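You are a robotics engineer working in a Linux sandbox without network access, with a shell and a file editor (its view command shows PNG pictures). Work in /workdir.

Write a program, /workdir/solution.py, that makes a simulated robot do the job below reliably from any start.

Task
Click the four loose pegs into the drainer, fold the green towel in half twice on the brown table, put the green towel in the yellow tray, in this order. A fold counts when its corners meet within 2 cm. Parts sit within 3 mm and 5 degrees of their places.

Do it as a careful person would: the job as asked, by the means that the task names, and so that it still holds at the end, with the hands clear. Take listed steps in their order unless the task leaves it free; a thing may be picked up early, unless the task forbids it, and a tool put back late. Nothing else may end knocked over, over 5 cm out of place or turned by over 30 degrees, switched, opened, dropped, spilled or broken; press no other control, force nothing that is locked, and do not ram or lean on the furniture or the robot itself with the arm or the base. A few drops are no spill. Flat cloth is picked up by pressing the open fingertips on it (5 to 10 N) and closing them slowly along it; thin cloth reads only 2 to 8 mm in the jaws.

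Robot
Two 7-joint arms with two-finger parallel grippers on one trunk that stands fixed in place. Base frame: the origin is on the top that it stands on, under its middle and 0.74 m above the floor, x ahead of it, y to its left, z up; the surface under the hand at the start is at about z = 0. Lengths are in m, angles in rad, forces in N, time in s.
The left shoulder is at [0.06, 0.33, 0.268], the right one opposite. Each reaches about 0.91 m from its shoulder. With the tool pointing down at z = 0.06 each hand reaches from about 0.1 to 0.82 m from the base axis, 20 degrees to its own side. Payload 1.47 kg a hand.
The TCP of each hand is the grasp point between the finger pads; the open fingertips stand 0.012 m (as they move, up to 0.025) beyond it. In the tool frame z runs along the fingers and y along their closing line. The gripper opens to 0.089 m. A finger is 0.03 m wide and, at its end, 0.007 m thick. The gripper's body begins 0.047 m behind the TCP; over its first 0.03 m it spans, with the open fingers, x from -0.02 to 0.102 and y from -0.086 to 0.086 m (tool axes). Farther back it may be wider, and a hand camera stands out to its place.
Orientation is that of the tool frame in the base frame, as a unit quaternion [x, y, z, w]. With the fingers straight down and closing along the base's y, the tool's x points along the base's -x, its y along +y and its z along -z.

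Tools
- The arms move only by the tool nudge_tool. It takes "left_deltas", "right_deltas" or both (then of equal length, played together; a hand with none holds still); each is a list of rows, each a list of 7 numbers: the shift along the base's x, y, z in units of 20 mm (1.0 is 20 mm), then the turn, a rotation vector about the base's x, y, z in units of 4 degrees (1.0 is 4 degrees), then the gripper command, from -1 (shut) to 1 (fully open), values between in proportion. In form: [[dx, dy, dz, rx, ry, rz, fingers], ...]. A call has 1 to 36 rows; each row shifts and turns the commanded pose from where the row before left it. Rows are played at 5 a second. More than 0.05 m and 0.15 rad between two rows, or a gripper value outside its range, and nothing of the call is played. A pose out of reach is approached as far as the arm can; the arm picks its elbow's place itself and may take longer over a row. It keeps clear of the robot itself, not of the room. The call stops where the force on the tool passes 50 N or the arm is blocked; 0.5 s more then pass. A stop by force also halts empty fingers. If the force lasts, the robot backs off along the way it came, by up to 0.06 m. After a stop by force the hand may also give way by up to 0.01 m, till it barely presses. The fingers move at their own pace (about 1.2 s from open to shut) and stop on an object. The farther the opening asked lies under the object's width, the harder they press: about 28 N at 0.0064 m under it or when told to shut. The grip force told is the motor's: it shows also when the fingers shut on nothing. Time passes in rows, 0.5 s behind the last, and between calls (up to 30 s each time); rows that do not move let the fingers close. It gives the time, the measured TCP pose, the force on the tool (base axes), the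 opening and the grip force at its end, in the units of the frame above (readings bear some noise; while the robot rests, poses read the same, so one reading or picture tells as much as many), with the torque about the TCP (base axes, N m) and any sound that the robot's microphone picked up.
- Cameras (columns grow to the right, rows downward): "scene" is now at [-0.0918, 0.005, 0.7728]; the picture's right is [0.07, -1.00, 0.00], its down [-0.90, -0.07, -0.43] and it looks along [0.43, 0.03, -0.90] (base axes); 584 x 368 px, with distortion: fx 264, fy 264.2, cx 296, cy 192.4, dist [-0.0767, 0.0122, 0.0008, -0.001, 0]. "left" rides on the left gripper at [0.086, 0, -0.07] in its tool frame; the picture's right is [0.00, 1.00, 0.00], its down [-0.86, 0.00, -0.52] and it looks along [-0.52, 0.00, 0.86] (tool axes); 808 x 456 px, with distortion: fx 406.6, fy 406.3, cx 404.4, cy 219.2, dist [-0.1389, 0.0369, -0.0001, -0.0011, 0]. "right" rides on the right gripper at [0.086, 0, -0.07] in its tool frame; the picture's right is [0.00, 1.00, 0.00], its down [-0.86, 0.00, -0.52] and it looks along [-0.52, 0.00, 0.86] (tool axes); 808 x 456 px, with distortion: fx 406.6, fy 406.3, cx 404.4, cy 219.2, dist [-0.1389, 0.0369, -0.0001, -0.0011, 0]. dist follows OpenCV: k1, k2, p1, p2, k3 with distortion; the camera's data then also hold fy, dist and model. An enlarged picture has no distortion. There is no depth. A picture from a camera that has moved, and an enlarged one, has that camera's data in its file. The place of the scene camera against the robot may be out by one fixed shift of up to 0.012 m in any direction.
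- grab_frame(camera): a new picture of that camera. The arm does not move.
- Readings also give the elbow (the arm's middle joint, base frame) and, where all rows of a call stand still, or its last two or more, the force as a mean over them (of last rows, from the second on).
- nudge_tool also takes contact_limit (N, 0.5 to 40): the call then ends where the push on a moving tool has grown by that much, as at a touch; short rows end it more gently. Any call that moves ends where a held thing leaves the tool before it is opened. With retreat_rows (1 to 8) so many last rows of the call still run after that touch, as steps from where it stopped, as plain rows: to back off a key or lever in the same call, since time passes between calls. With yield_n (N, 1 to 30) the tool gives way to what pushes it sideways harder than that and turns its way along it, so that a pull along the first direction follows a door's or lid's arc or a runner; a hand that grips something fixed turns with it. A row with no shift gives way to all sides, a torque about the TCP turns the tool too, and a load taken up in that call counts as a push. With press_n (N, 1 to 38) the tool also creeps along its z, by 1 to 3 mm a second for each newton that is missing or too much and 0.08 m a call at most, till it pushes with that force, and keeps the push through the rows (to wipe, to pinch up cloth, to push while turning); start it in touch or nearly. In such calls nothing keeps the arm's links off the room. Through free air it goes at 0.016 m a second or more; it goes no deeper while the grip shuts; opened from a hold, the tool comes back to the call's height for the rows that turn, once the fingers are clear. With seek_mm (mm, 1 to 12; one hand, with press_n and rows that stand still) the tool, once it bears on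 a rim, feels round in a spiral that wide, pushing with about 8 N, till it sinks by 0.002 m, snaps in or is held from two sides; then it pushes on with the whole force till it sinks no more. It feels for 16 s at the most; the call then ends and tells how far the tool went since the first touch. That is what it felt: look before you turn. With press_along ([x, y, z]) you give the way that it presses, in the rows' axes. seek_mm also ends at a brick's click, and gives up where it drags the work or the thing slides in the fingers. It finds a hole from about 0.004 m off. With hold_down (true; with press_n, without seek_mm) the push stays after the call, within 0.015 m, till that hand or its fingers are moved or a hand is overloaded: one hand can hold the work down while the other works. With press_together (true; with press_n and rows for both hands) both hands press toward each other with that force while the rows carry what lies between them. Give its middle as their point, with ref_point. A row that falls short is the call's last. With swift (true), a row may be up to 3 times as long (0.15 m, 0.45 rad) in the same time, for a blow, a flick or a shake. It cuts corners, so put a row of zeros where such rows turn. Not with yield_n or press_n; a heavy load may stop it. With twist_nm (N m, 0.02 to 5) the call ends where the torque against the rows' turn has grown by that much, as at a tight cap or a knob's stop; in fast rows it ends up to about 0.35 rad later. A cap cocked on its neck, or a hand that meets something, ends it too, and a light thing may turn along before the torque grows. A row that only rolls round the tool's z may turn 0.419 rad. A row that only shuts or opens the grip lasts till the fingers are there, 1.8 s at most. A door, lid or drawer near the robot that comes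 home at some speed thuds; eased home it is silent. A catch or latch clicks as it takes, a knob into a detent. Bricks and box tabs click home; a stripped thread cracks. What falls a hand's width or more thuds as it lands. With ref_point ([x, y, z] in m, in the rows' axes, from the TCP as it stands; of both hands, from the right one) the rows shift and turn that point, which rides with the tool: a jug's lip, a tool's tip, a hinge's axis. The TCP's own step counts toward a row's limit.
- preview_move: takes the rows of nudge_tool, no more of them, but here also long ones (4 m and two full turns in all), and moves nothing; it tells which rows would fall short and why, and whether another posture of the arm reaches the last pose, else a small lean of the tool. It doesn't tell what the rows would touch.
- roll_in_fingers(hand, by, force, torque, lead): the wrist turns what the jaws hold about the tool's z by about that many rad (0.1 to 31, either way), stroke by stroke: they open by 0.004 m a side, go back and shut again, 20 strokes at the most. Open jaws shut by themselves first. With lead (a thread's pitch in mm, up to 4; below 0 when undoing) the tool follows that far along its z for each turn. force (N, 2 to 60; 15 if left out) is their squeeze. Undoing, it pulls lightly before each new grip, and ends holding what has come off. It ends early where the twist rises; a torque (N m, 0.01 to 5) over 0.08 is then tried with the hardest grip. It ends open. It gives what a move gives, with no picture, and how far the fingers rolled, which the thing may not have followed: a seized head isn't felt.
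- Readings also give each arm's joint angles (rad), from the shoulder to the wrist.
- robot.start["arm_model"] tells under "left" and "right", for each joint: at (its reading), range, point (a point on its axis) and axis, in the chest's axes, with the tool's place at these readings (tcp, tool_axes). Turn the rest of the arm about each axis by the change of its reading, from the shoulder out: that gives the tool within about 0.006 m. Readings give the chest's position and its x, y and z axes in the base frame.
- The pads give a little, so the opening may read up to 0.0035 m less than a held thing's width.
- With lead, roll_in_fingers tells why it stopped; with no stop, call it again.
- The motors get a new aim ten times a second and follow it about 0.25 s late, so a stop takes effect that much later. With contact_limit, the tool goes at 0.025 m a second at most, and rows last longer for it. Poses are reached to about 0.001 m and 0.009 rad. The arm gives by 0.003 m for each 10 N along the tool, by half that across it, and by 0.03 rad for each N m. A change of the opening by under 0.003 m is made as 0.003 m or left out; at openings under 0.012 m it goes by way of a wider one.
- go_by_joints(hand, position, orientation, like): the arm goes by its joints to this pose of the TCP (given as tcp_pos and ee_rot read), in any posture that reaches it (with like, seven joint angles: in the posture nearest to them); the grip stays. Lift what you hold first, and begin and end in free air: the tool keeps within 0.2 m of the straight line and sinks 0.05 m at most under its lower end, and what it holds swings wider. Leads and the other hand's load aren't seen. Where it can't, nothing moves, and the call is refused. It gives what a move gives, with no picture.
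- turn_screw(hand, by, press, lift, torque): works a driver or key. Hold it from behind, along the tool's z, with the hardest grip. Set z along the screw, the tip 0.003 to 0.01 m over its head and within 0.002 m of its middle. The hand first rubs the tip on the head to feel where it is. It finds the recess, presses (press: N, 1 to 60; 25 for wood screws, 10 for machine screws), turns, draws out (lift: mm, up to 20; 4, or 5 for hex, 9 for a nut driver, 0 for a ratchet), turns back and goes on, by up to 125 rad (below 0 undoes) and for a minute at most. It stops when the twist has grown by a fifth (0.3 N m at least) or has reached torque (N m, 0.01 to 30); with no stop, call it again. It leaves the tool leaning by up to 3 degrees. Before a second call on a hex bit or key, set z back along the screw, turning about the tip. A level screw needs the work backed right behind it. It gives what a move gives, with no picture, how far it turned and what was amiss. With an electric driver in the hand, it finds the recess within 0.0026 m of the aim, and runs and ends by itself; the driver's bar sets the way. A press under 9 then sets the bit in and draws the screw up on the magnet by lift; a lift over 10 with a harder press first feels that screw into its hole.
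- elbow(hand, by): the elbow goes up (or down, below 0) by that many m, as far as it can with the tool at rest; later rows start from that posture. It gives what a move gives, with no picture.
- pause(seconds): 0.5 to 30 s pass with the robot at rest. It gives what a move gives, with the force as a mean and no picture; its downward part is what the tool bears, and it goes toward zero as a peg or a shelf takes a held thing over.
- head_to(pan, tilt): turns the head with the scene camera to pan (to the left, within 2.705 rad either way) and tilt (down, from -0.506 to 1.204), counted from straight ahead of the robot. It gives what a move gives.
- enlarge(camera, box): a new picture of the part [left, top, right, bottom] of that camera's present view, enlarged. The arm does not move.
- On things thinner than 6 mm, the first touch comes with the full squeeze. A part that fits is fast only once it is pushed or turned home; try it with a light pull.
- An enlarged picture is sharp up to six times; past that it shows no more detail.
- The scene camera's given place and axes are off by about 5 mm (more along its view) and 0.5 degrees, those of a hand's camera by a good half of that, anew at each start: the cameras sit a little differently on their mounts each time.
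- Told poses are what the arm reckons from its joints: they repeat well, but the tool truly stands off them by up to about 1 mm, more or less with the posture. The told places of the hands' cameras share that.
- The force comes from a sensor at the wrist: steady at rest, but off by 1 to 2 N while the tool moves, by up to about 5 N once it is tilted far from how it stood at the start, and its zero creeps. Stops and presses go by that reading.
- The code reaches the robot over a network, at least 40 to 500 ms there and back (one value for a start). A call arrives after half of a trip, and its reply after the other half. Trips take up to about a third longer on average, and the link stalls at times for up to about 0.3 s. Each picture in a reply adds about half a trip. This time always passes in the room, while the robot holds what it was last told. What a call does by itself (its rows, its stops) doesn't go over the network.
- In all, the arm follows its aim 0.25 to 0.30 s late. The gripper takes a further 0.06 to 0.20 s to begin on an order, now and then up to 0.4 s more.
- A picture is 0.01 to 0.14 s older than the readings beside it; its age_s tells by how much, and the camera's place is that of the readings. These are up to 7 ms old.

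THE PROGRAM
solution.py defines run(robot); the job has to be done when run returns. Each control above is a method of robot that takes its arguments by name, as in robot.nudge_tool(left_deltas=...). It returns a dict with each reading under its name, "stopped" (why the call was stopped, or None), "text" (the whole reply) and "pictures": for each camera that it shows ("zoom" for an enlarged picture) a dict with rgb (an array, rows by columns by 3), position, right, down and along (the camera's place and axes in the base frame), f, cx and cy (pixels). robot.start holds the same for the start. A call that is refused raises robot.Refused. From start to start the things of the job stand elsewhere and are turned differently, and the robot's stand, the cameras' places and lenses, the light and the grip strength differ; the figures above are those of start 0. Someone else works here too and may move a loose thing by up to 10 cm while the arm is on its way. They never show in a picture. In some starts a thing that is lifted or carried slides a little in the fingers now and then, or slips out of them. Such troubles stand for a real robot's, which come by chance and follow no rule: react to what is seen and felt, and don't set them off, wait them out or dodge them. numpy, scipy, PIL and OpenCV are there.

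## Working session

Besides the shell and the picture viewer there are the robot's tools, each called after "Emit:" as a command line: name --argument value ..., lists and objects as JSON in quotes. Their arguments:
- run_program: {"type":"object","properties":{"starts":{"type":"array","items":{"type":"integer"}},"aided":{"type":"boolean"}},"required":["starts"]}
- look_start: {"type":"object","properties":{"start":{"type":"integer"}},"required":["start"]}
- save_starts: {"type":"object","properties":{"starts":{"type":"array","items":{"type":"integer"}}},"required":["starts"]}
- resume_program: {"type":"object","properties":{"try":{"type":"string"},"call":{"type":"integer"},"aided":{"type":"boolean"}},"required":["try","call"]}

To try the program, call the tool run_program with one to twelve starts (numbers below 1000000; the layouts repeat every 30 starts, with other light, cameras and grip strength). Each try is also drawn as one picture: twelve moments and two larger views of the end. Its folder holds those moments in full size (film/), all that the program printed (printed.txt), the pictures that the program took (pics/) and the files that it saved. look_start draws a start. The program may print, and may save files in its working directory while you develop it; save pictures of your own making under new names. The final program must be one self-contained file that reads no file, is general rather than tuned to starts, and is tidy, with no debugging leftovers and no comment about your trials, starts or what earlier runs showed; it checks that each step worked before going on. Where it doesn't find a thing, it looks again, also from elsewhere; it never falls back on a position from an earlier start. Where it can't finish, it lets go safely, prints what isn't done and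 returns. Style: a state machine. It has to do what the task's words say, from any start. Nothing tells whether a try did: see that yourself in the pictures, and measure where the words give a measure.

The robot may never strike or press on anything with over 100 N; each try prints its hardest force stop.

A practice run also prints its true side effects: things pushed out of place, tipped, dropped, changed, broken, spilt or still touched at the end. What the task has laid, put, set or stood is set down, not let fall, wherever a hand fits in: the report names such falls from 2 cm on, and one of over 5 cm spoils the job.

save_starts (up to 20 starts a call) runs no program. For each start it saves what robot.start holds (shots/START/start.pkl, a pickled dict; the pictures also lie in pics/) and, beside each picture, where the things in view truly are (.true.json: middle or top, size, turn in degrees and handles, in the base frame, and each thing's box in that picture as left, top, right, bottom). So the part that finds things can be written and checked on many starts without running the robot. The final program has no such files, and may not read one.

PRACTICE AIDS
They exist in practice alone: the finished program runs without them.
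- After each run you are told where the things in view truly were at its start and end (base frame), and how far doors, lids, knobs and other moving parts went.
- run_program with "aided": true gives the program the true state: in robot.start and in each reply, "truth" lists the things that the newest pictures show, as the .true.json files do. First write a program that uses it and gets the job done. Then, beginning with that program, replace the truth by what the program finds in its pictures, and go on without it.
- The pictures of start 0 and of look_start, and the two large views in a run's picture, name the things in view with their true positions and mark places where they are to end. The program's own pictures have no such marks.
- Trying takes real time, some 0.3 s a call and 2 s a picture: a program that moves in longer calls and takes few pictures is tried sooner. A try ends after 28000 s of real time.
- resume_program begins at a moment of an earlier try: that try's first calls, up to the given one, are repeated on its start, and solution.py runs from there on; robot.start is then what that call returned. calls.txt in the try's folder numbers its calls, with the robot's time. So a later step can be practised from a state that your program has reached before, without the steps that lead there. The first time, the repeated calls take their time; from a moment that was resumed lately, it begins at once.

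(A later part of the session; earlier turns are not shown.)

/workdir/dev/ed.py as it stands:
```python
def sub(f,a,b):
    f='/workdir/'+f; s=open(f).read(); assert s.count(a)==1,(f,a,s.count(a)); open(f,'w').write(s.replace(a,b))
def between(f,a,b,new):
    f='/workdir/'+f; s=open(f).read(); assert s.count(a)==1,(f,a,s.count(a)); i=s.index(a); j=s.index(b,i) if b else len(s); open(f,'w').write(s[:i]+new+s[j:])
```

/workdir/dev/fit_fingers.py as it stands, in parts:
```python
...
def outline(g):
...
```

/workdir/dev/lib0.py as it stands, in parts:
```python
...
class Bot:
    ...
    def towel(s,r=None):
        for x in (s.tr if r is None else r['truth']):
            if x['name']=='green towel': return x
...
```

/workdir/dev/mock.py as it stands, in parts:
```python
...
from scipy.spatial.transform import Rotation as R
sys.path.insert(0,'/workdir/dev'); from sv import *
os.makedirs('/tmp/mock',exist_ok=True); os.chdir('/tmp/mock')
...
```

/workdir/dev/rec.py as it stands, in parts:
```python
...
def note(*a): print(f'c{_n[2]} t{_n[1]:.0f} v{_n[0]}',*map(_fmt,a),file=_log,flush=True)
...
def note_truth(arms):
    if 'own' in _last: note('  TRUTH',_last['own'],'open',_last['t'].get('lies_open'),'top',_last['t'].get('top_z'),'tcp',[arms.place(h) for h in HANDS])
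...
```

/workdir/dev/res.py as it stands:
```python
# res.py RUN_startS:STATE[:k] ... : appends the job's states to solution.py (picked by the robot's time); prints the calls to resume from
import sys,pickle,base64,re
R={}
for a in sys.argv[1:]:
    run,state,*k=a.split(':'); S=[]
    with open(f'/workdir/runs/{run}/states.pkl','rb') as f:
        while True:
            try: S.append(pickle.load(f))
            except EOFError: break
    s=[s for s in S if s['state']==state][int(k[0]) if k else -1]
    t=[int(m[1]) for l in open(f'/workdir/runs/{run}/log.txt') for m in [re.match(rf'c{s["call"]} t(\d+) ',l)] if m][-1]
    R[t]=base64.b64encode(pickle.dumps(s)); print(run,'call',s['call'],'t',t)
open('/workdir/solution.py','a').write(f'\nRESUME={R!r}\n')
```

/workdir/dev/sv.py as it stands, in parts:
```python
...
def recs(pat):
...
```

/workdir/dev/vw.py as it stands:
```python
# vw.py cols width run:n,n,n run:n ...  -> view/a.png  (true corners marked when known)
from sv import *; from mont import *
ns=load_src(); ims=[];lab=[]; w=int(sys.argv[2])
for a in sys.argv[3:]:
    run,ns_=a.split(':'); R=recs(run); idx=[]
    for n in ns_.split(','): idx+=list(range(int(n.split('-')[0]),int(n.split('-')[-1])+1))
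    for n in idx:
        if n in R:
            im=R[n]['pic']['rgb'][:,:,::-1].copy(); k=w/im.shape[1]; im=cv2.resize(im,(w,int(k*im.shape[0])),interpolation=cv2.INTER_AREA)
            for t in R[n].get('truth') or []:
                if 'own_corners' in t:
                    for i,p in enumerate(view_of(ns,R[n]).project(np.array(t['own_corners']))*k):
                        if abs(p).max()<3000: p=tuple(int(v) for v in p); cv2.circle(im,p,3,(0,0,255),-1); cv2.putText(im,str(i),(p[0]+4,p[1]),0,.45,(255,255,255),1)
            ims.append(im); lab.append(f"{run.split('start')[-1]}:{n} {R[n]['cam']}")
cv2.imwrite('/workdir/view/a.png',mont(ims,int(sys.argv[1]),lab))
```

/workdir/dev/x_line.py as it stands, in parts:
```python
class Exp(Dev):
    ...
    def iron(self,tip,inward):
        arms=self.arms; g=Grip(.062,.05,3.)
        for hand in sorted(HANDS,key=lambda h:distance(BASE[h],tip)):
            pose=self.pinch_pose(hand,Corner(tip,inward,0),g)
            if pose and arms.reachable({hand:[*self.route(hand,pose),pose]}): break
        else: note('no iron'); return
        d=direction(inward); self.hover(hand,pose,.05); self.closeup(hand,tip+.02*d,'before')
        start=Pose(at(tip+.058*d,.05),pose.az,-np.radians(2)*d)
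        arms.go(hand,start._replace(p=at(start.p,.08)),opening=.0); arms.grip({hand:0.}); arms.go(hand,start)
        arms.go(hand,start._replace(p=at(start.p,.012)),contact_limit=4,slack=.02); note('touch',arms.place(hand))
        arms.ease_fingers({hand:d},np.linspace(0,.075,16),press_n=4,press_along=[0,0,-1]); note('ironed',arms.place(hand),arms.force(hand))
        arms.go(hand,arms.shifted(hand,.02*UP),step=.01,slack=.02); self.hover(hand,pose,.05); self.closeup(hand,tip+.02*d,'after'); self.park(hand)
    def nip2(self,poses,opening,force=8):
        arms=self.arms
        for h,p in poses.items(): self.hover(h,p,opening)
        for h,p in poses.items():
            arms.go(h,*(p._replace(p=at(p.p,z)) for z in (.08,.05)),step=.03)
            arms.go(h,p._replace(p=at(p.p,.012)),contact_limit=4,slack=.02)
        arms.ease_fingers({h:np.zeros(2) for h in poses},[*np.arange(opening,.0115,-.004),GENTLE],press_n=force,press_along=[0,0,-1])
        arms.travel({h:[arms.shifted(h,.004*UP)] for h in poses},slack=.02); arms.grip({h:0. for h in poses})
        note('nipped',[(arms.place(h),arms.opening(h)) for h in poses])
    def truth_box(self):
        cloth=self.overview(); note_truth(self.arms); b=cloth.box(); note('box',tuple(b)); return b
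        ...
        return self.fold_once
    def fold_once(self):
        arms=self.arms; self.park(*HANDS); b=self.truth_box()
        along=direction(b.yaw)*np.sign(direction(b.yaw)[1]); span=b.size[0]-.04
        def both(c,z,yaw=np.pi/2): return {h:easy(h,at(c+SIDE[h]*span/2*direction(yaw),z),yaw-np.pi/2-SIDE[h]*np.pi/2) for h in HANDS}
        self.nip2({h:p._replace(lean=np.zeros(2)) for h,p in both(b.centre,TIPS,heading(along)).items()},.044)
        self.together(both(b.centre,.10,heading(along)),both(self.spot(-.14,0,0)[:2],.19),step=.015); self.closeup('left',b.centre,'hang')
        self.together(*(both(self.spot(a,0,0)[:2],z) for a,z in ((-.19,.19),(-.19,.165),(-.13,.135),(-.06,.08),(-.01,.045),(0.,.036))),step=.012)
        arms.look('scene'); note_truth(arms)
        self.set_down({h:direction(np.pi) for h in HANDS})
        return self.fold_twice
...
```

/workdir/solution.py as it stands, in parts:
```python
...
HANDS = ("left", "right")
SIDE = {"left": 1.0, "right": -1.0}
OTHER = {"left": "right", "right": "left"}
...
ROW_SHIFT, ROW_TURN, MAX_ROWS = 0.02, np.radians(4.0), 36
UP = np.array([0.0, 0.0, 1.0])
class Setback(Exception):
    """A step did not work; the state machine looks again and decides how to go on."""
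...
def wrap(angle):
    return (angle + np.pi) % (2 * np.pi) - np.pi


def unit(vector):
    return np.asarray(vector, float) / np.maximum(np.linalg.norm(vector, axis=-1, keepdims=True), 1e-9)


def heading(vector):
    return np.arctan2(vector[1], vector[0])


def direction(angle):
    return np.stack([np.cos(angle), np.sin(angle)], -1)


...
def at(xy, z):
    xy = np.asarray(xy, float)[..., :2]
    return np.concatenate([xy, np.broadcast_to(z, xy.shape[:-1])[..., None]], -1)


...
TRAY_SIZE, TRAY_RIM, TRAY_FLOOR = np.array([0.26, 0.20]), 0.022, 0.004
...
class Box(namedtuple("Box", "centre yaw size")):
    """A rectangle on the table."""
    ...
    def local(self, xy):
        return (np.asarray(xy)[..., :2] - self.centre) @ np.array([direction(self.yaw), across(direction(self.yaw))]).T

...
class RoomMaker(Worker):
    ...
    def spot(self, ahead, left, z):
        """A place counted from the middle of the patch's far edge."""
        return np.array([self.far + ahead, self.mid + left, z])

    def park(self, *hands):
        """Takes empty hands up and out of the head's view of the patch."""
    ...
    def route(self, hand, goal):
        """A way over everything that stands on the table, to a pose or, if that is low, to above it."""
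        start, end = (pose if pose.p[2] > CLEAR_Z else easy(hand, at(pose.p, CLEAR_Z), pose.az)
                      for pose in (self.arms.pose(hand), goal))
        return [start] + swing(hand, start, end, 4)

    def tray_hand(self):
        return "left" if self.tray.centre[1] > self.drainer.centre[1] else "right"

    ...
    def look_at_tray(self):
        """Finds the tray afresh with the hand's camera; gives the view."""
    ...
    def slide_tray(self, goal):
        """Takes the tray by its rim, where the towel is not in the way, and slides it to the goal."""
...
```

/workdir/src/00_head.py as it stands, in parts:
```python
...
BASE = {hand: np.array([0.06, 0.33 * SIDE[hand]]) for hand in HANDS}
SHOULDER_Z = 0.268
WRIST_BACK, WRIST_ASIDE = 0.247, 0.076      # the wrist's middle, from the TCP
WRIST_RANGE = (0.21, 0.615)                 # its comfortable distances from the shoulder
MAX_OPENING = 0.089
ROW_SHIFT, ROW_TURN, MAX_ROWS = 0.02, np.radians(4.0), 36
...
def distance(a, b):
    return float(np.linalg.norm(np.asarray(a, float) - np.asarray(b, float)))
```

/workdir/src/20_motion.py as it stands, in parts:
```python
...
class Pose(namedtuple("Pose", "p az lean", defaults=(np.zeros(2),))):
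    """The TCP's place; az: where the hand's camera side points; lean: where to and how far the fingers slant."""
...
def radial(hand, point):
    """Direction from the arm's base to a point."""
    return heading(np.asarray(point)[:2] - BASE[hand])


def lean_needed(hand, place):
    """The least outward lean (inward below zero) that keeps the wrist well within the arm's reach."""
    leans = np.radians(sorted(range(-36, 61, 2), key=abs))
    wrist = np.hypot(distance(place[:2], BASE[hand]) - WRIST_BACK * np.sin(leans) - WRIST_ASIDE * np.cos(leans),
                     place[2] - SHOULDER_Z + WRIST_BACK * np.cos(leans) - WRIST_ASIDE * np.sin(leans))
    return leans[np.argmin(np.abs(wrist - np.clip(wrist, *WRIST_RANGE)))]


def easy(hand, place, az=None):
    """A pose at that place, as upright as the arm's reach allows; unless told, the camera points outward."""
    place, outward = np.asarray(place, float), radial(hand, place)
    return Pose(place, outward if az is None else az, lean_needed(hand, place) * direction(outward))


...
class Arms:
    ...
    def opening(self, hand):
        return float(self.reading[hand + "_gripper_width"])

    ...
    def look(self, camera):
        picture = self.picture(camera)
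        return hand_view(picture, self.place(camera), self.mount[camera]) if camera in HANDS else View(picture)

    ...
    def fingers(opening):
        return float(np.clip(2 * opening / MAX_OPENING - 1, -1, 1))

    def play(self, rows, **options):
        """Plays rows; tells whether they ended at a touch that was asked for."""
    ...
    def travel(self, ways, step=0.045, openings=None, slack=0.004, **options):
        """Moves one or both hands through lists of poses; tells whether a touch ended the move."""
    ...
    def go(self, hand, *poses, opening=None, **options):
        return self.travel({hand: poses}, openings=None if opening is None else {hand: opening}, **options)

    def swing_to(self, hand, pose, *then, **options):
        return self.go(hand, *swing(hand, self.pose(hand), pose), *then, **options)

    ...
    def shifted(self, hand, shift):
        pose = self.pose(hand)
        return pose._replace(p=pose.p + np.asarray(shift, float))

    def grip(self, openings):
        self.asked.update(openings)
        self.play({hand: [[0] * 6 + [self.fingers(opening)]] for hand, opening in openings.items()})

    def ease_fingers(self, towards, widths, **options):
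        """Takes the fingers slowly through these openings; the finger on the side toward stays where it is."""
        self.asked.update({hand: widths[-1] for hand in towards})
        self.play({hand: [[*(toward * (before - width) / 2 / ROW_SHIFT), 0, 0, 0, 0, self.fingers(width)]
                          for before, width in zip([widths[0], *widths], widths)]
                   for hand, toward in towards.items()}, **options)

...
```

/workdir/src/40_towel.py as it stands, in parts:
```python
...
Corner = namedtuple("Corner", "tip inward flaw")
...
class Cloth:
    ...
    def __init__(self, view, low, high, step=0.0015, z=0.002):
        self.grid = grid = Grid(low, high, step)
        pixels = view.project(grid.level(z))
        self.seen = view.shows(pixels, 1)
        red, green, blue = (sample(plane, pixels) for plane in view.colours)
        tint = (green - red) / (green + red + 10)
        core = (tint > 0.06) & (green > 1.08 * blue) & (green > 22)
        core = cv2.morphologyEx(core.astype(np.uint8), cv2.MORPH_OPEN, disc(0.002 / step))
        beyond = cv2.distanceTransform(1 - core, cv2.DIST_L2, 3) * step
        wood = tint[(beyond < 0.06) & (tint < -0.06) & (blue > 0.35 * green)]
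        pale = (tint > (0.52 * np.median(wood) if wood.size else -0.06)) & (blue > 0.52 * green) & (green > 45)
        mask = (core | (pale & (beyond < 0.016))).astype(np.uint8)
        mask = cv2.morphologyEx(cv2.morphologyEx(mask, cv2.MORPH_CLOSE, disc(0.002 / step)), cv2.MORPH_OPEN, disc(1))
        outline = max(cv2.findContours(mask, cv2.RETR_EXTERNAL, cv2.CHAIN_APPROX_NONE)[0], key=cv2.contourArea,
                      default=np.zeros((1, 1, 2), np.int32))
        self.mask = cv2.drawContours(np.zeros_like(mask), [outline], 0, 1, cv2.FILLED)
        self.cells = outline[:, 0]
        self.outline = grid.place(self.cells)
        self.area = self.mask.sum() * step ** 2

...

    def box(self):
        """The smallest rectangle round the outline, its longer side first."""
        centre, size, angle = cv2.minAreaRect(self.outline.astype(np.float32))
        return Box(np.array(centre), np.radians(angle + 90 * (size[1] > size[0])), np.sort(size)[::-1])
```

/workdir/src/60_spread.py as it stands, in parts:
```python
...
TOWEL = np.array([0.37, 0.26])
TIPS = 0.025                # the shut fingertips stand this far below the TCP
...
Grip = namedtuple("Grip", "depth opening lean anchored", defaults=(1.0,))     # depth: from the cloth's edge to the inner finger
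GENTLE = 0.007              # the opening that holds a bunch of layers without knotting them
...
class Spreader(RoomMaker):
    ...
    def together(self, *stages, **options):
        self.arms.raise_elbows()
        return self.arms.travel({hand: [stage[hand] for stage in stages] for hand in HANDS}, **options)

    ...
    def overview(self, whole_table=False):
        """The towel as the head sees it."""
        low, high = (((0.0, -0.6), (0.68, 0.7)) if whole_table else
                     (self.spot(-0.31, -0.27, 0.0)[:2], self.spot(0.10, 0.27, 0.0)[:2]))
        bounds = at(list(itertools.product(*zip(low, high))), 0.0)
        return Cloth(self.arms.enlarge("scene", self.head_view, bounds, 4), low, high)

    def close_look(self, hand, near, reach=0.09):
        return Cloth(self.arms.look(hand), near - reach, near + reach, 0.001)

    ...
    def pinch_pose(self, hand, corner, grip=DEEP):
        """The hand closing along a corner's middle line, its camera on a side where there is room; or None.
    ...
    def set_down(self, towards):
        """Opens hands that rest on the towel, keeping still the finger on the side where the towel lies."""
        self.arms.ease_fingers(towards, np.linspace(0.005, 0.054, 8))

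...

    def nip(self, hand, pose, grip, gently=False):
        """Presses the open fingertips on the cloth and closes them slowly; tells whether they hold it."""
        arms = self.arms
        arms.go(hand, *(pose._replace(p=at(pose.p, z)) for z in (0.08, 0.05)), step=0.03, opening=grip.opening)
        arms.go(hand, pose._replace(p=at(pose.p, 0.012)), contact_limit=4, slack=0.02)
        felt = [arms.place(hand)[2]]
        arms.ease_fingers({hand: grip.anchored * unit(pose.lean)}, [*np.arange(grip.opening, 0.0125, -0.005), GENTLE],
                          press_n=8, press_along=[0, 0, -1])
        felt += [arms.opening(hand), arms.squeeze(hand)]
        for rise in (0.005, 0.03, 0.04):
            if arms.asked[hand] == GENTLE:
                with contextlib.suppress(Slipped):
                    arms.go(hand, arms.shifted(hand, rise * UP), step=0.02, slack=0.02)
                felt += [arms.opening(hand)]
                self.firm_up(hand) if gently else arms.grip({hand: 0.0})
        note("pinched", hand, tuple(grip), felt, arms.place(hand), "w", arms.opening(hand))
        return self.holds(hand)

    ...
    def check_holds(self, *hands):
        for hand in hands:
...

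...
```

View /workdir/view/a.png

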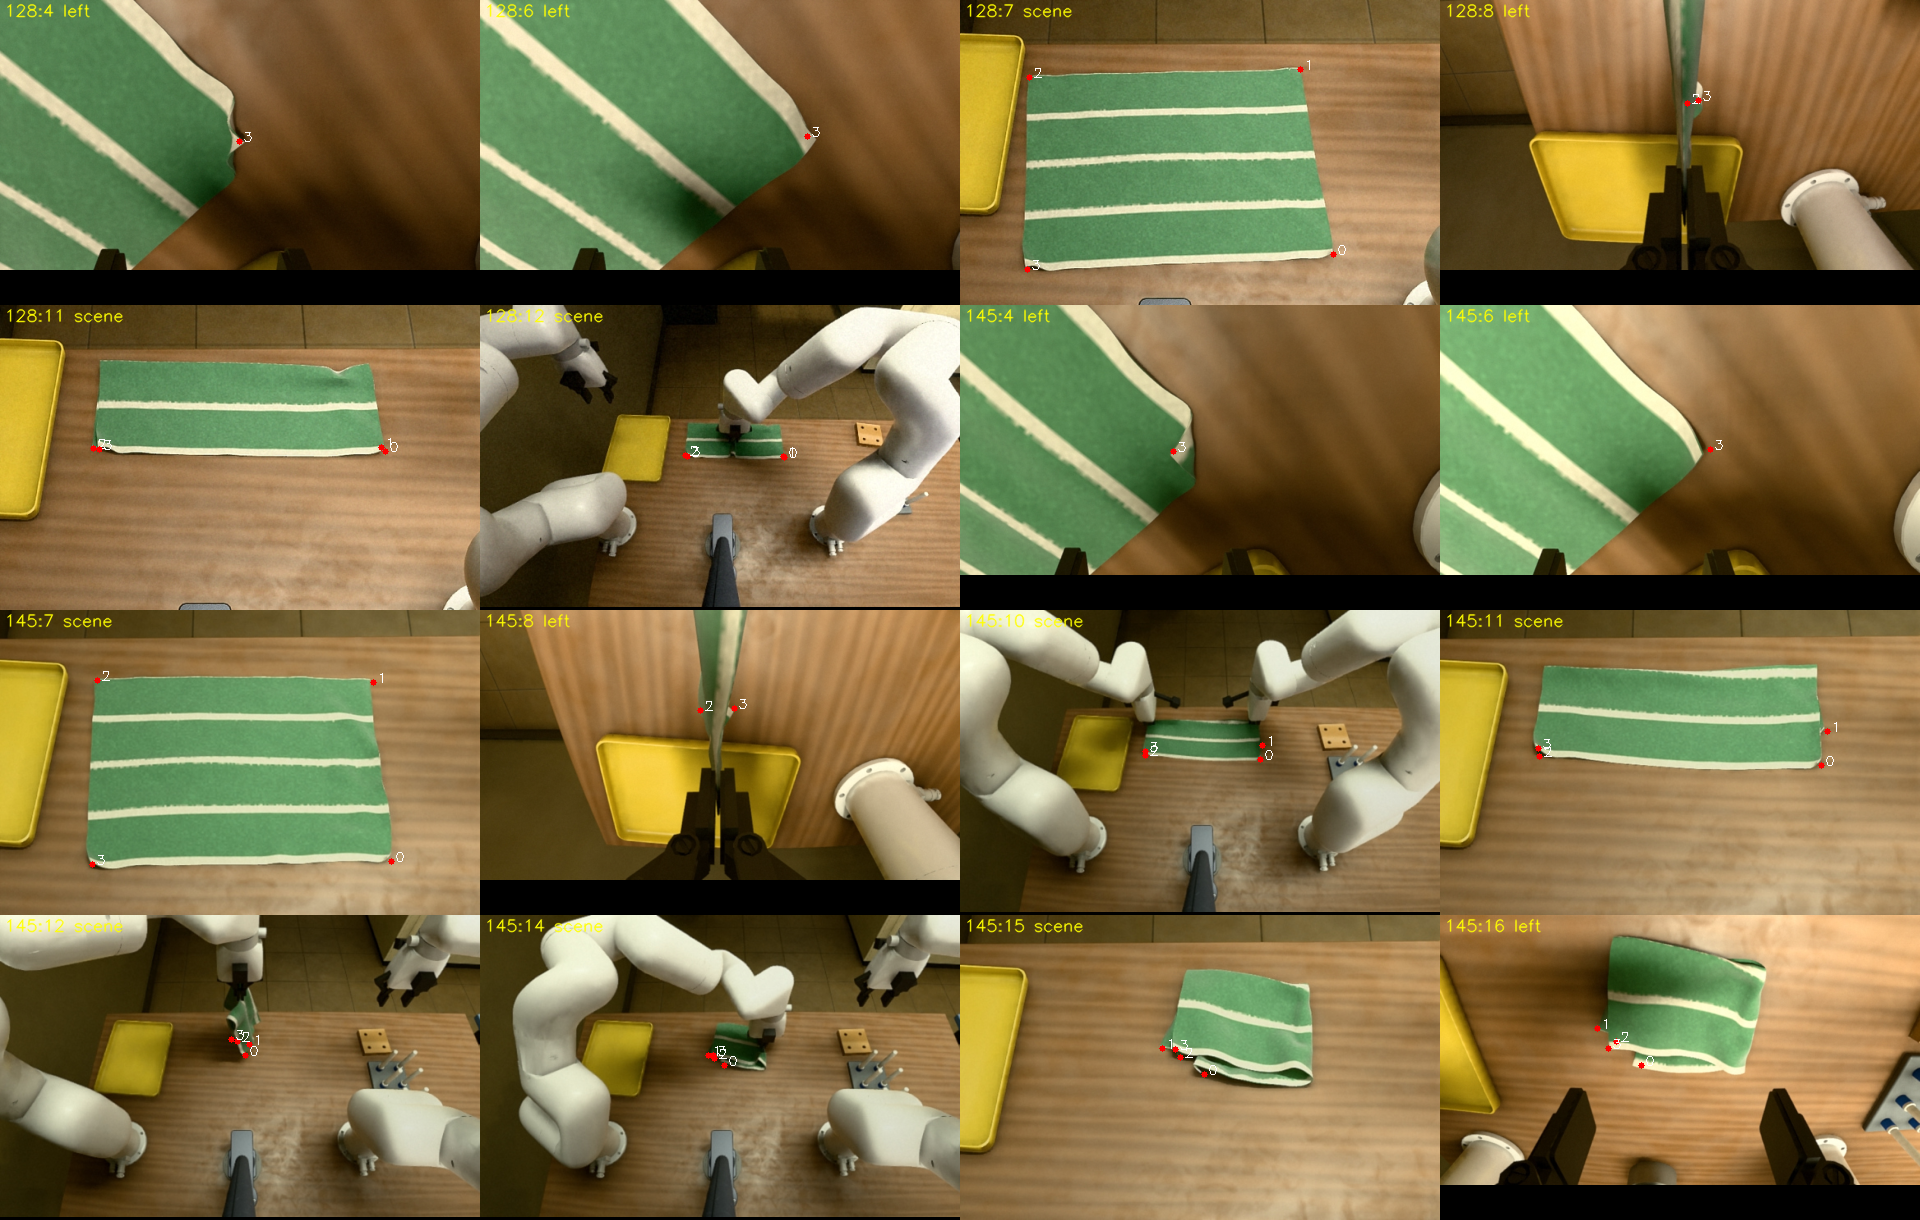

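```bash
cd /workdir
cp src/65_fold.py dev/old_65_fold.py
python - <<'E'
import sys; sys.path.insert(0,'/workdir/dev')
from ed import *
sub('src/40_towel.py','''    def box(self):''','''    def sides(self, frame, low, high):
        """The outline's two sides along a frame's x, in the band between two values of its y; None if not seen."""
        x, y = frame.local(self.outline[self.true_edge]).T
        parts = [x[(y > low) & (y < high) & (sign * x > 0.04)] for sign in (-1, 1)]
        return np.array([np.median(part) for part in parts]) if min(map(len, parts)) > 8 else None

    def box(self):''')
sub('src/40_towel.py','''        self.area =''','''        self.true_edge = ndimage.binary_erosion(self.seen, iterations=3)[self.cells[:, 1], self.cells[:, 0]]
        self.area =''')
sub('src/20_motion.py','''        self.play({hand: [[*(toward * (before - width) / 2 / ROW_SHIFT), 0, 0, 0, 0, self.fingers(width)]
                          for before, width in zip([widths[0], *widths], widths)]
                   for hand, toward in towards.items()}, **options)''','''        with contextlib.suppress(Slipped):
            self.play({hand: [[*(toward * (before - width) / 2 / ROW_SHIFT), 0, 0, 0, 0, self.fingers(width)]
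                              for before, width in zip([widths[0], *widths], widths)]
                       for hand, toward in towards.items()}, **options)''')
E
cat > src/65_fold.py <<'E'
# ---------------------------------------------------------------- the job: folding the towel
ASTRIDE = 0.044             # the opening for pinching up a fold line
FOLD_EDGE = Grip(0.036, 0.05, 6.0)
LAID_Z = 0.036
# From a hanging fold's touch-down to its place: the share of the way that is left, and the share of the height.
TRAILING = ((1.0, 1.0), (0.72, 0.82), (0.42, 0.52), (0.15, 0.16), (0.0, 0.0))


class Folder(Spreader):
    """The states that fold the towel twice, each time lifting it by the fold's line, and lay it in the tray."""

    def lying_box(self):
        """The towel as the head sees it, and the rectangle round it with its long side pointing left."""
        self.park(*HANDS)
        cloth = self.overview()
        box = cloth.box()
        note_truth(self.arms)
        note("box", tuple(box), cloth.area)
        return cloth, box._replace(yaw=box.yaw % np.pi)

    def look_down(self, hand, xy, az, z):
        self.arms.go(hand, *self.route(hand, easy(hand, at(xy, z), az)), easy(hand, at(xy, z), az), opening=ASTRIDE)
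        return self.close_look(hand, xy, 0.23)

    def halfway(self, cloth, xy, az, band, length):
        """The place near xy, on a line across az, that lies midway between the towel's two sides."""
        frame = Box(xy, az - np.pi / 2, None)
        sides = cloth.sides(frame, *band)
        note("sides", sides)
        if sides is None or abs(np.ptp(sides) - length) > 0.022:
            raise Setback("the towel does not lie as it should")
        return frame.place((sides.mean(), 0.0))

    def pinch_line(self, poses):
        """Pinches up a ridge between fingers that both rest on the towel."""
        arms = self.arms
        for hand, pose in poses.items():
            self.touch_down(hand, pose, ASTRIDE)
        arms.ease_fingers({hand: np.zeros(2) for hand in poses}, [*np.arange(ASTRIDE, 0.0115, -0.004), GENTLE],
                          press_n=8, press_along=[0, 0, -1])
        with contextlib.suppress(Slipped):
            arms.travel({hand: [arms.shifted(hand, 0.004 * UP)] for hand in poses}, slack=0.02)
        arms.grip({hand: 0.0 for hand in poses})
        note("nipped", [(arms.place(h), arms.opening(h)) for h in poses])
        self.check_holds(*poses)

    @staticmethod
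    def trailing(end, back, hang, drag):
        """Places for a hand that lays what hangs from it down behind itself."""
        run, top = hang - TIPS + drag, hang + 0.004
        return [at(end + (run + 0.03) * back, top + 0.04), at(end + (run + 0.03) * back, top + 0.012),
                *(at(end + left * run * back, LAID_Z + high * (top - LAID_Z)) for left, high in TRAILING)]

    def fold_once(self):
        arms = self.arms
        _, flat = self.lying_box()
        places = {}
        for hand in HANDS:
            az = flat.yaw + np.pi * (hand == "left")
            end = flat.centre - TOWEL[0] / 2 * direction(az)
            cloth = self.look_down(hand, end, az, 0.17)
            frame = Box(self.halfway(cloth, end, az, (0.03, 0.075), TOWEL[1]), az, None)
            inward, aside = frame.local(cloth.outline).T
            places[hand] = frame.place((np.median(inward[(np.abs(aside) < 0.015) & (inward < 0.05)]) + 0.016, 0.0))
        line = places["left"] - places["right"]
        half = np.linalg.norm(line) / 2 * np.array([0.0, 1.0, 0.0])
        self.pinch_line({hand: Pose(at(places[hand], TIPS), heading(-SIDE[hand] * line)) for hand in HANDS})
        self.together({hand: easy(hand, at(places[hand], 0.17), heading(-SIDE[hand] * line)) for hand in HANDS}, step=0.015)
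        end, back = (self.spot(-0.14, 0.0, 0.0)[:2], direction(0.0)) if CASE == "B" else (self.spot(0.0, 0.0, 0.0)[:2], direction(np.pi))
        way = [{hand: easy(hand, place + SIDE[hand] * half, -SIDE[hand] * np.pi / 2) for hand in HANDS}
               for place in self.trailing(end, back, TOWEL[1] / 2 + 0.013, 0.06)]
        self.together(way[0], step=0.02)
        arms.look("left")
        note_truth(arms)
        self.together(*way[1:], step=0.012)
        self.set_down({hand: back for hand in HANDS})
        return self.fold_twice

    def fold_twice(self):
        arms, hand = self.arms, self.lead
        _, strip = self.lying_box()
        az = strip.yaw - np.pi / 2
        cloth = self.look_down(hand, strip.centre - 0.03 * direction(az), az, 0.24)
        middle = self.halfway(cloth, strip.centre, az, (-0.035, 0.035), TOWEL[0])
        self.pinch_line({hand: Pose(at(middle, TIPS), az)})
        arms.go(hand, easy(hand, at(middle, 0.23), az), step=0.015)
        back = np.array([0.0, -SIDE[self.tray_hand()]])
        end = self.spot(-0.09, 0.0, 0.0)[:2] - 0.11 * back
        way = [easy(hand, place, 0.0) for place in self.trailing(end, back, TOWEL[0] / 2 + 0.013, 0.06)]
        arms.go(hand, way[0], step=0.02)
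        arms.look("scene")
        note_truth(arms)
        arms.go(hand, *way[1:], step=0.012)
        self.set_down({hand: back})
        return self.carry

    def carry(self):
        """Takes the folded towel by its last fold and trails it into the tray."""
        arms, hand = self.arms, self.tray_hand()
        self.park(OTHER[hand])
        self.look_at_tray()
        _, packet = self.lying_box()
        back = -SIDE[hand] * direction(packet.yaw)
        frame = Box(packet.centre - packet.size[0] / 2 * back, heading(back), None)
        inward, aside = frame.local(self.look_down(hand, frame.centre, packet.yaw - np.pi / 2, 0.17).outline).T
        edge = Corner(frame.place((np.median(inward[(np.abs(aside) < 0.02) & (inward < 0.05)]), 0.0)), frame.yaw, 0.0)
        pose = self.pinch_pose(hand, edge, FOLD_EDGE)
        if not (pose and self.nip(hand, pose, FOLD_EDGE)):
            raise Setback("the folded towel could not be pinched")
        arms.go(hand, *(easy(hand, at(pose.p[:2] + run * back, z), pose.az) for run, z in
                        ((0.02, 0.09), (0.07, 0.17), (0.12, 0.27))), step=0.02)
        self.overview()
        note_truth(arms)
        ways = [[easy(hand, place + TRAY_FLOOR * UP, pose.az + yaw - frame.yaw) for place in
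                 self.trailing(self.tray.centre - 0.072 * direction(yaw), direction(yaw), TOWEL[0] / 2 + 0.013, 0.0)]
                for yaw in (self.tray.yaw, self.tray.yaw + np.pi)]
        way = min(ways, key=lambda way: max(abs(wrap(pose.az - radial(hand, pose.p))) for pose in way))
        arms.swing_to(hand, way[0]._replace(p=at(way[0].p, 0.27)), step=0.02)
        arms.go(hand, *way, step=0.012)
        arms.look("scene")
        note_truth(arms)
        self.set_down({hand: unit((way[0].p - way[-1].p)[:2])})
        self.park(hand)
        self.look_down(hand, self.tray.centre, radial(hand, self.tray.centre), 0.22)
        note_truth(arms)
        return self.tidy_up

    def tidy_up(self):
        if self.tray_home:
            self.slide_tray(self.tray_home.centre)
        self.park(*HANDS)
        return None
E
python - <<'E'
import sys; sys.path.insert(0,'/workdir/dev')
from ed import *
sub('src/60_spread.py','''    def nip(self, hand, pose, grip, gently=False):
        """Presses the open fingertips on the cloth and closes them slowly; tells whether they hold it."""
        arms = self.arms
        arms.go(hand, *(pose._replace(p=at(pose.p, z)) for z in (0.08, 0.05)), step=0.03, opening=grip.opening)
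        arms.go(hand, pose._replace(p=at(pose.p, 0.012)), contact_limit=4, slack=0.02)
''','''    def touch_down(self, hand, pose, opening):
        self.arms.go(hand, *(pose._replace(p=at(pose.p, z)) for z in (0.08, 0.05)), step=0.03, opening=opening)
        self.arms.go(hand, pose._replace(p=at(pose.p, 0.012)), contact_limit=4, slack=0.02)

    def nip(self, hand, pose, grip, gently=False):
        """Presses the open fingertips on the cloth and closes them slowly; tells whether they hold it."""
        arms = self.arms
        self.touch_down(hand, pose, grip.opening)
''')
s=open('dev/x_line.py').read()
s=s[:s.index('    def nip2')]+s[s.index('    def truth_box'):s.index('    def fold_once')]+"    def tidy_up(self): return None\nCASE='B'\n"+s[s.index('def run'):]
s=s.replace("np.linspace(0,.075,16),press_n=4","np.linspace(0,.07,20),press_n=7").replace("-np.radians(2)*d","-np.radians(3)*d")
open('dev/x_line.py','w').write(s)
E
cat > dev/tr.py <<'E'
# tr.py RUN : compact log; true corners as offsets (mm) when they are gathered
import re,glob,sys,numpy as np,itertools
def spread(C): return max(np.linalg.norm(a-b) for a,b in itertools.combinations(C,2))
a=lambda v:'('+' '.join(f'{x:.0f}' for x in v)+')'
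for f in sorted(glob.glob(f'/workdir/runs/{sys.argv[1]}*/log.txt')):
    print(f.split('/')[-2]); on=len(sys.argv)<3
    for l in open(f):
        p=l.split()
        if len(p)>4 and p[3]=='state' and len(sys.argv)>2: on=p[4] in sys.argv[2:]
        if not on: continue
        if len(p)>4 and p[3]=='TRUTH':
            C=np.array(eval(p[4]))*1000
            if spread(C)<90: print(' ',p[2],'  T4',*(a(c-[*C[:,:2].mean(0),0]) for c in C),f'3D {spread(C):.0f} xy {spread(C[:,:2]):.0f} top {float(p[8])*1000:.0f} at',a(C.mean(0)[:2]))
            elif np.linalg.norm(C[0]-C[1])<90: print(' ',p[2],'  T2 0-1',a(C[0]-C[1]),'3-2',a(C[3]-C[2]),'z',a(C[:,2]),'at',a(C[0,:2]),a(C[3,:2]))
            else: print(' ',p[2],'  T',*(a(c) for c in C))
        else: print(' ',(l.strip() if len(p)>3 and p[3]=='state' else ' '.join(p[2:]))[:170])
E
python dev/build.py dev/rec.py dev/x_cloth.py dev/x_line.py && python dev/res.py 029_start128:take_edge 029_start145:take_edge; python -m py_compile solution.py
```

```text
029_start128 call 207 t 325
029_start145 call 222 t 370
```

Emit:
resume_program --try "029_start145" --call 222 --aided true

```text
start 145: the program ran to its end; ended at 520 s after 68 calls; force stops 0; side effects: none; picture: runs/032_start145/film.png
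truly, at the start (base frame, m): drainer peg middle [0.409, -0.459, 0.061], turned 93.0 degrees; drainer peg middle [0.359, -0.461, 0.061], turned 93.0 degrees; drainer peg middle [0.407, -0.409, 0.061], turned 93.0 degrees; drainer peg middle [0.357, -0.411, 0.061], turned 93.0 degrees; green towel middle [0.281, -0.208, 0.022], its own corners [[0.377, -0.173, 0.001], [0.276, -0.16, 0.001], [0.162, -0.212, 0.001], [0.24, -0.176, 0.03]], 17% lying open; brown table top [0.165, -0.17, 0.0], turned -90.0 degrees; yellow tray top [0.226, 0.142, 0.004], turned -94.0 degrees; peg block middle [0.383, -0.435, 0.01], turned 93.0 degrees; glassware drainer middle [0.225, -0.455, 0.064], turned 90.0 degrees; yellow tray middle [0.226, 0.142, 0.011], turned 86.0 degrees
truly, at the end (base frame, m): drainer peg middle [0.225, -0.484, 0.073], turned 59.0 degrees; drainer peg middle [0.281, -0.426, 0.073], turned 92.0 degrees; drainer peg middle [0.281, -0.484, 0.073], turned 71.0 degrees; drainer peg middle [0.224, -0.426, 0.073], turned 77.0 degrees; green towel middle [0.32, 0.327, 0.009], its own corners [[0.429, 0.366, 0.005], [0.417, 0.377, 0.005], [0.395, 0.405, 0.006], [0.431, 0.333, 0.013]], 28% lying open; brown table top [0.165, -0.17, 0.0], turned -90.0 degrees; yellow tray top [0.333, 0.338, 0.004], turned -94.0 degrees; yellow tray middle [0.333, 0.338, 0.011], turned 86.0 degrees; peg block middle [0.383, -0.434, 0.01], turned 93.0 degrees; glassware drainer middle [0.225, -0.455, 0.064], turned 90.0 degrees
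```

```bash
cd /workdir; python dev/tr.py 032
```

```text
032_start145
  c224 t371 v1 state take_edge 7
  v2   T (178 -178 14) (440 -182 1) (443 194 1) (196 155 15)
  v2 box ([0.3141,0.0069] 1.585 [0.3815,0.2746])
  v2 iron 3
  v4 before
  v4   T (178 -178 14) (440 -182 1) (443 194 1) (196 155 15)
  v4 touch [0.2232,0.1495,0.0258]
  v4 ironed [0.1999,0.173,0.019] [0.7,-1.2,4.1]
  v6 after
  v6   T (178 -178 13) (440 -180 1) (440 197 1) (172 177 20)
  c240 t401 v6 state fold_once 49
  v7   T (178 -178 13) (440 -180 1) (440 197 1) (172 177 20)
  v7 box ([0.3119,0.0085] 1.593 [0.3829,0.2763]) 0.1024
  v8 sides [-0.1314,0.136]
  v9 sides [-0.1372,0.1282]
  v9 nipped (([0.3067,0.1781,0.0267] 0.0023) ([0.3116,-0.1668,0.0274] 0.0023))
  v10   T2 0-1 (-15 -2 5) 3-2 (-33 -12 8) z (47 42 40 48) at (479 -179) (480 178)
  c257 t440 v10 state fold_twice 142
  v11   T2 0-1 (-5 -3 -2) 3-2 (-5 -4 -1) z (1 3 2 1) at (413 -187) (415 187)
  v11 box ([0.3606,0.0062] 1.562 [0.3817,0.1404]) 0.0511
  v12 sides [-0.1813,0.1916]
  v12 nipped (([0.3605,0.001,0.027] 0.0023))
  v13   T4 (1 -2 34) (9 -14 47) (30 28 42) (-39 -11 26) 3D 81 xy 79 top 242 at (365 -150)
  c271 t475 v13 state carry 233
  v15   T4 (4 -3 1) (8 -1 2) (30 18 1) (-42 -13 9) 3D 78 xy 77 top 25 at (374 -67)
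  v15 box ([0.3373,0.031] 1.458 [0.2106,0.159]) 0.02927
  v16 pinched left (0.036 0.05 6 1) (0.0256 0.0106 11.4 0.0076) [0.3451,0.0935,0.0294] w 0.0076
  v17   T4 (2 -3 54) (6 -11 68) (31 22 67) (-38 -8 46) 3D 78 xy 75 top 258 at (361 -18)
  v18   T4 (11 -4 5) (-1 6 5) (-23 35 6) (12 -37 14) 3D 80 xy 80 top 44 at (418 370)
  v18 stopped stopped in row 5 (left hand): the arm was blocked (forearm on something outside); the commanded pose is now the measured one
  v18 SETBACK stopped in row 5 (left hand): the arm was blocked (forearm on something outside); the commanded pose is now the measured one
  v19   T4 (11 -4 5) (-1 7 5) (-23 35 6) (13 -37 13) 3D 81 xy 80 top 30 at (418 370)
```

```bash
cd /workdir/dev; python vw.py 3 600 032_start145:11,12,13,15,16,17; tail -5 ../runs/032_start145/calls.txt | cut -c1-300
```

```text
286 514.5 s nudge_tool
287 514.7 s grab_frame
288 517.2 s nudge_tool
289 519.6 s nudge_tool
290 519.8 s grab_frame
```

View /workdir/view/a.png

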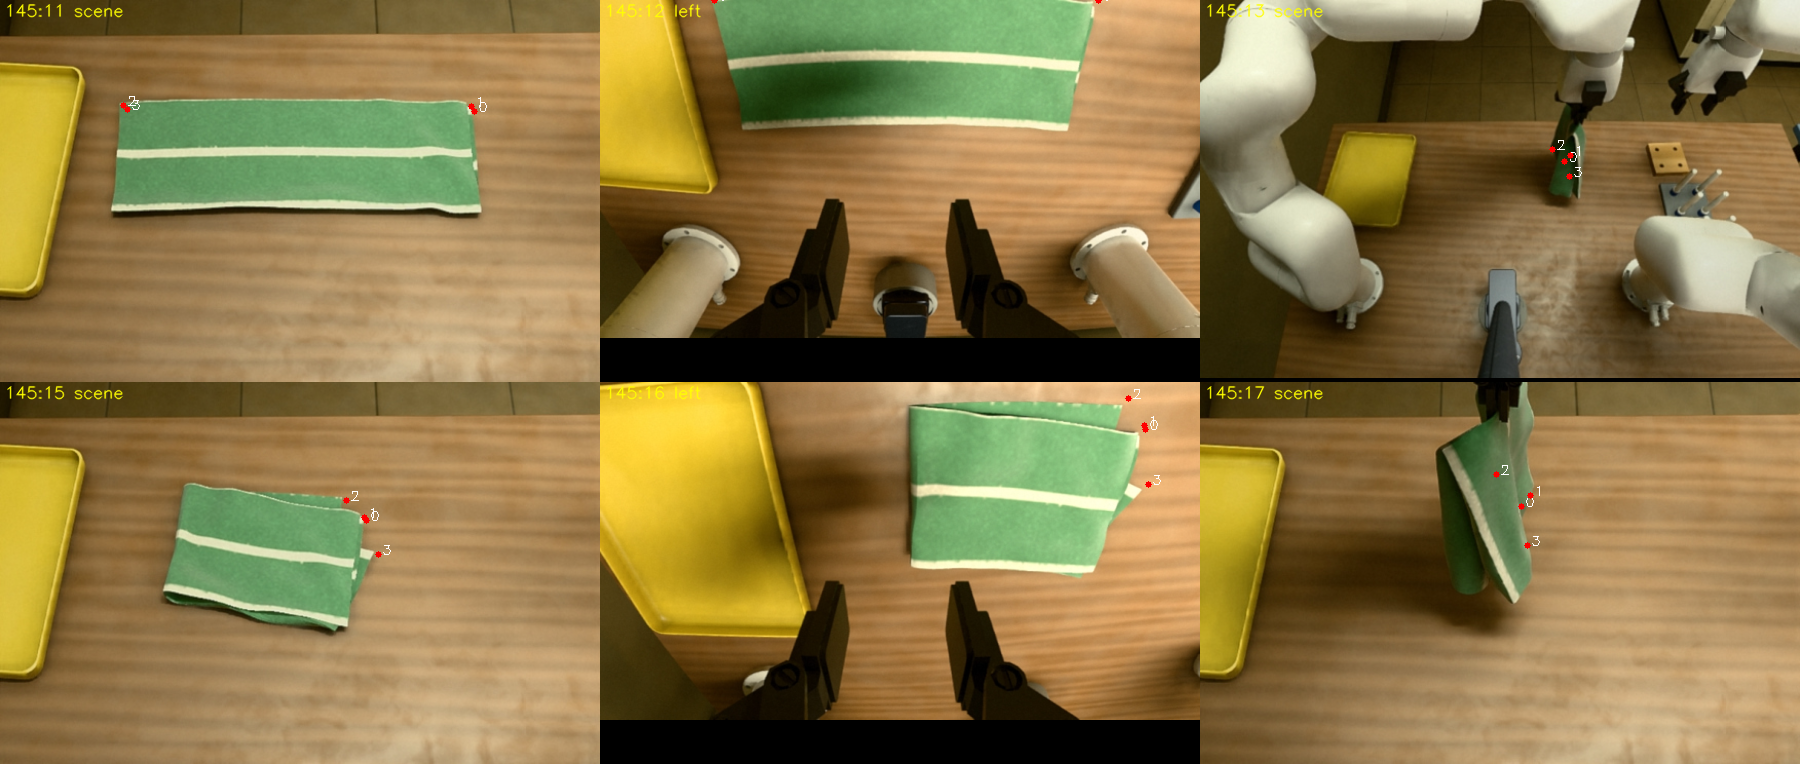

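```bash
cd /workdir
python - <<'E'
import sys; sys.path.insert(0,'/workdir/dev')
from ed import *
between('src/20_motion.py','def lean_needed','def easy','''def lean_needed(hand, place):
    """The least outward lean (inward below zero) that keeps the wrist well within reach and the elbow off the wall."""
    leans = np.radians(sorted(range(-44, 61, 2), key=abs))
    out = distance(place[:2], BASE[hand]) - WRIST_BACK * np.sin(leans) - WRIST_ASIDE * np.cos(leans)
    up = place[2] - SHOULDER_Z + WRIST_BACK * np.cos(leans) - WRIST_ASIDE * np.sin(leans)
    wrist = np.hypot(out, up)
    spread = np.arccos(np.clip((UPPER_ARM ** 2 + wrist ** 2 - FOREARM ** 2) / (2 * UPPER_ARM * wrist), -1, 1))
    elbow = UPPER_ARM * np.cos(np.arctan2(up, out) + spread)
    return leans[np.argmin(np.abs(wrist - np.clip(wrist, *WRIST_RANGE)) + np.maximum(-ELBOW_BACK - elbow, 0))]


''')
sub('src/00_head.py','MAX_OPENING =','''UPPER_ARM, FOREARM = 0.298, 0.351
ELBOW_BACK = 0.14                           # how far the elbow may go behind the shoulder
MAX_OPENING =''')
sub('src/65_fold.py','''ASTRIDE = 0.044             # the opening for pinching up a fold line''','''ASTRIDE = (0.044, 0.062)    # the openings for pinching up the first and the second fold's line''')
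sub('src/65_fold.py','opening=ASTRIDE)','opening=ASTRIDE[0])')
sub('src/65_fold.py','def pinch_line(self, poses):','def pinch_line(self, poses, opening):')
sub('src/65_fold.py','pose, ASTRIDE)','pose, opening)')
sub('src/65_fold.py','np.arange(ASTRIDE,','np.arange(opening,')
sub('src/65_fold.py','* line)) for hand in HANDS})\n        self.tog','* line)) for hand in HANDS}, ASTRIDE[0])\n        self.tog')
sub('src/65_fold.py','TIPS), az)})','TIPS), az)}, ASTRIDE[1])')
sub('src/65_fold.py','strip.centre - 0.03 * direction(az), az, 0.24','strip.centre + 0.02 * direction(az), az, 0.22')
E
grep -n "def lean_needed" -A14 src/20_motion.py | head -20; cat dev/t_plan.py; cd dev; python t_plan.py | tail -32; cd ..
python dev/build.py dev/rec.py dev/x_cloth.py dev/x_line.py && python dev/res.py 032_start145:fold_twice
```

```text
18:def lean_needed(hand, place):
19-    """The least outward lean (inward below zero) that keeps the wrist well within reach and the elbow off the wall."""
20-    leans = np.radians(sorted(range(-44, 61, 2), key=abs))
21-    out = distance(place[:2], BASE[hand]) - WRIST_BACK * np.sin(leans) - WRIST_ASIDE * np.cos(leans)
22-    up = place[2] - SHOULDER_Z + WRIST_BACK * np.cos(leans) - WRIST_ASIDE * np.sin(leans)
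23-    wrist = np.hypot(out, up)
24-    spread = np.arccos(np.clip((UPPER_ARM ** 2 + wrist ** 2 - FOREARM ** 2) / (2 * UPPER_ARM * wrist), -1, 1))
25-    elbow = UPPER_ARM * np.cos(np.arctan2(up, out) + spread)
26-    return leans[np.argmin(np.abs(wrist - np.clip(wrist, *WRIST_RANGE)) + np.maximum(-ELBOW_BACK - elbow, 0))]
27-
28-
29-def easy(hand, place, az=None):
30-    """A pose at that place, as upright as the arm's reach allows; unless told, the camera points outward."""
31-    place, outward = np.asarray(place, float), radial(hand, place)
32-    return Pose(place, outward if az is None else az, lean_needed(hand, place) * direction(outward))
from layouts import *; from mont import *
import time
ns=load_src(); ns['note']=lambda *a:None; L=layouts(); ims=[];lab=[]
class R: start={'left_grasp_force':0,'right_grasp_force':0,'left_gripper_width':0,'right_gripper_width':0}
for s,l in L.items():
    w=ns['Folder'](R()); w.table,w.tray,w.drainer,w.block=boxes(ns,l); goal=[]; w.slide_tray=goal.append; im,px=draw(ns,l,220); t=time.time()
    try: w.make_room()
    except ns['Setback'] as e: print(s,e); continue
    q=np.array([(1,1),(1,-1),(-1,-1),(-1,1)])/2
    for b in [ns['Box'](np.array([w.far-.11,w.mid]),0.,ns['PATCH'])]+[w.tray._replace(centre=g) for g in goal]: cv2.polylines(im,[np.array([px(p) for p in b.place(b.size*q)])],True,(0,0,0),1)
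    ims.append(im); lab.append(f'{s} mid {w.mid:.2f} {time.time()-t:.1f}s')
cv2.imwrite('/workdir/view/a.png',mont(ims,5,lab))
032_start145 call 257 t 440
```

Emit:
resume_program --try "032_start145" --call 257 --aided true

```text
start 145: the program ran to its end; ended at 521 s after 36 calls; force stops 0; side effects: none; picture: runs/033_start145/film.png
truly, at the start (base frame, m): drainer peg middle [0.409, -0.459, 0.061], turned 93.0 degrees; drainer peg middle [0.359, -0.461, 0.061], turned 93.0 degrees; drainer peg middle [0.407, -0.409, 0.061], turned 93.0 degrees; drainer peg middle [0.357, -0.411, 0.061], turned 93.0 degrees; green towel middle [0.281, -0.208, 0.022], its own corners [[0.377, -0.173, 0.001], [0.276, -0.16, 0.001], [0.162, -0.212, 0.001], [0.24, -0.176, 0.03]], 17% lying open; brown table top [0.165, -0.17, 0.0], turned -90.0 degrees; yellow tray top [0.226, 0.142, 0.004], turned -94.0 degrees; peg block middle [0.383, -0.435, 0.01], turned 93.0 degrees; glassware drainer middle [0.225, -0.455, 0.064], turned 90.0 degrees; yellow tray middle [0.226, 0.142, 0.011], turned 86.0 degrees
truly, at the end (base frame, m): drainer peg middle [0.225, -0.484, 0.073], turned 59.0 degrees; drainer peg middle [0.281, -0.426, 0.073], turned 92.0 degrees; drainer peg middle [0.281, -0.484, 0.073], turned 71.0 degrees; drainer peg middle [0.224, -0.426, 0.073], turned 77.0 degrees; green towel middle [0.317, 0.335, 0.01], its own corners [[0.439, 0.38, 0.005], [0.409, 0.39, 0.005], [0.391, 0.395, 0.005], [0.398, 0.384, 0.006]], 27% lying open; brown table top [0.165, -0.17, 0.0], turned -90.0 degrees; yellow tray top [0.333, 0.338, 0.004], turned -94.0 degrees; yellow tray middle [0.333, 0.338, 0.011], turned 86.0 degrees; peg block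 middle [0.383, -0.434, 0.01], turned 93.0 degrees; glassware drainer middle [0.225, -0.455, 0.064], turned 90.0 degrees
```

```bash
cd /workdir; python dev/tr.py 033
```

```text
033_start145
  c259 t441 v1 state fold_twice 105
  v2   T2 0-1 (-5 -3 -2) 3-2 (-5 -4 -1) z (1 3 2 1) at (413 -187) (415 187)
  v2 box ([0.3608,0.0061] 1.566 [0.3813,0.1392]) 0.05085
  v3 sides [-0.1808,0.1911]
  v3 nipped (([0.3602,0.0019,0.027] 0.0033))
  v4   T4 (-10 -6 30) (0 -8 62) (10 21 62) (-1 -6 62) 3D 46 xy 34 top 246 at (403 -147)
  c273 t476 v4 state carry 182
  v6   T4 (-10 -28 1) (-0 3 1) (10 16 1) (-0 10 2) 3D 48 xy 48 top 32 at (406 -49)
  v6 box ([0.3486,0.0386] 1.515 [0.2193,0.1517]) 0.0286
  v7 pinched left (0.036 0.05 6 1) (0.0254 0.0063 8 0.0043) [0.3522,0.1013,0.0288] w 0.0033
  v8   T4 (-8 -4 61) (-3 -6 93) (10 14 88) (1 -6 93) 3D 37 xy 25 top 275 at (400 -2)
  v9   T4 (30 -7 5) (0 3 5) (-19 8 5) (-11 -3 6) 3D 51 xy 51 top 47 at (409 387)
  v10   T4 (30 -7 5) (-0 3 5) (-18 8 5) (-11 -3 6) 3D 50 xy 50 top 35 at (409 387)
  c293 t521 v10 state tidy_up 285
```

```bash
cd /workdir/dev; python vw.py 3 600 033_start145:4,6,7,8,10; python - <<'E'
from sv import *
import cv2
R=recs('033_start145'); im=R[4]['pic']['rgb'][:,:,::-1]; c=cv2.resize(im[40:240,270:470],None,fx=3,fy=3,interpolation=cv2.INTER_CUBIC)
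a=cv2.imread('/workdir/view/a.png'); h=a.shape[0]//2; a[h:h+min(h,600),1200:1800]=c[100:100+h]; cv2.imwrite('/workdir/view/a.png',a)
E
```

```text
(no output)
```

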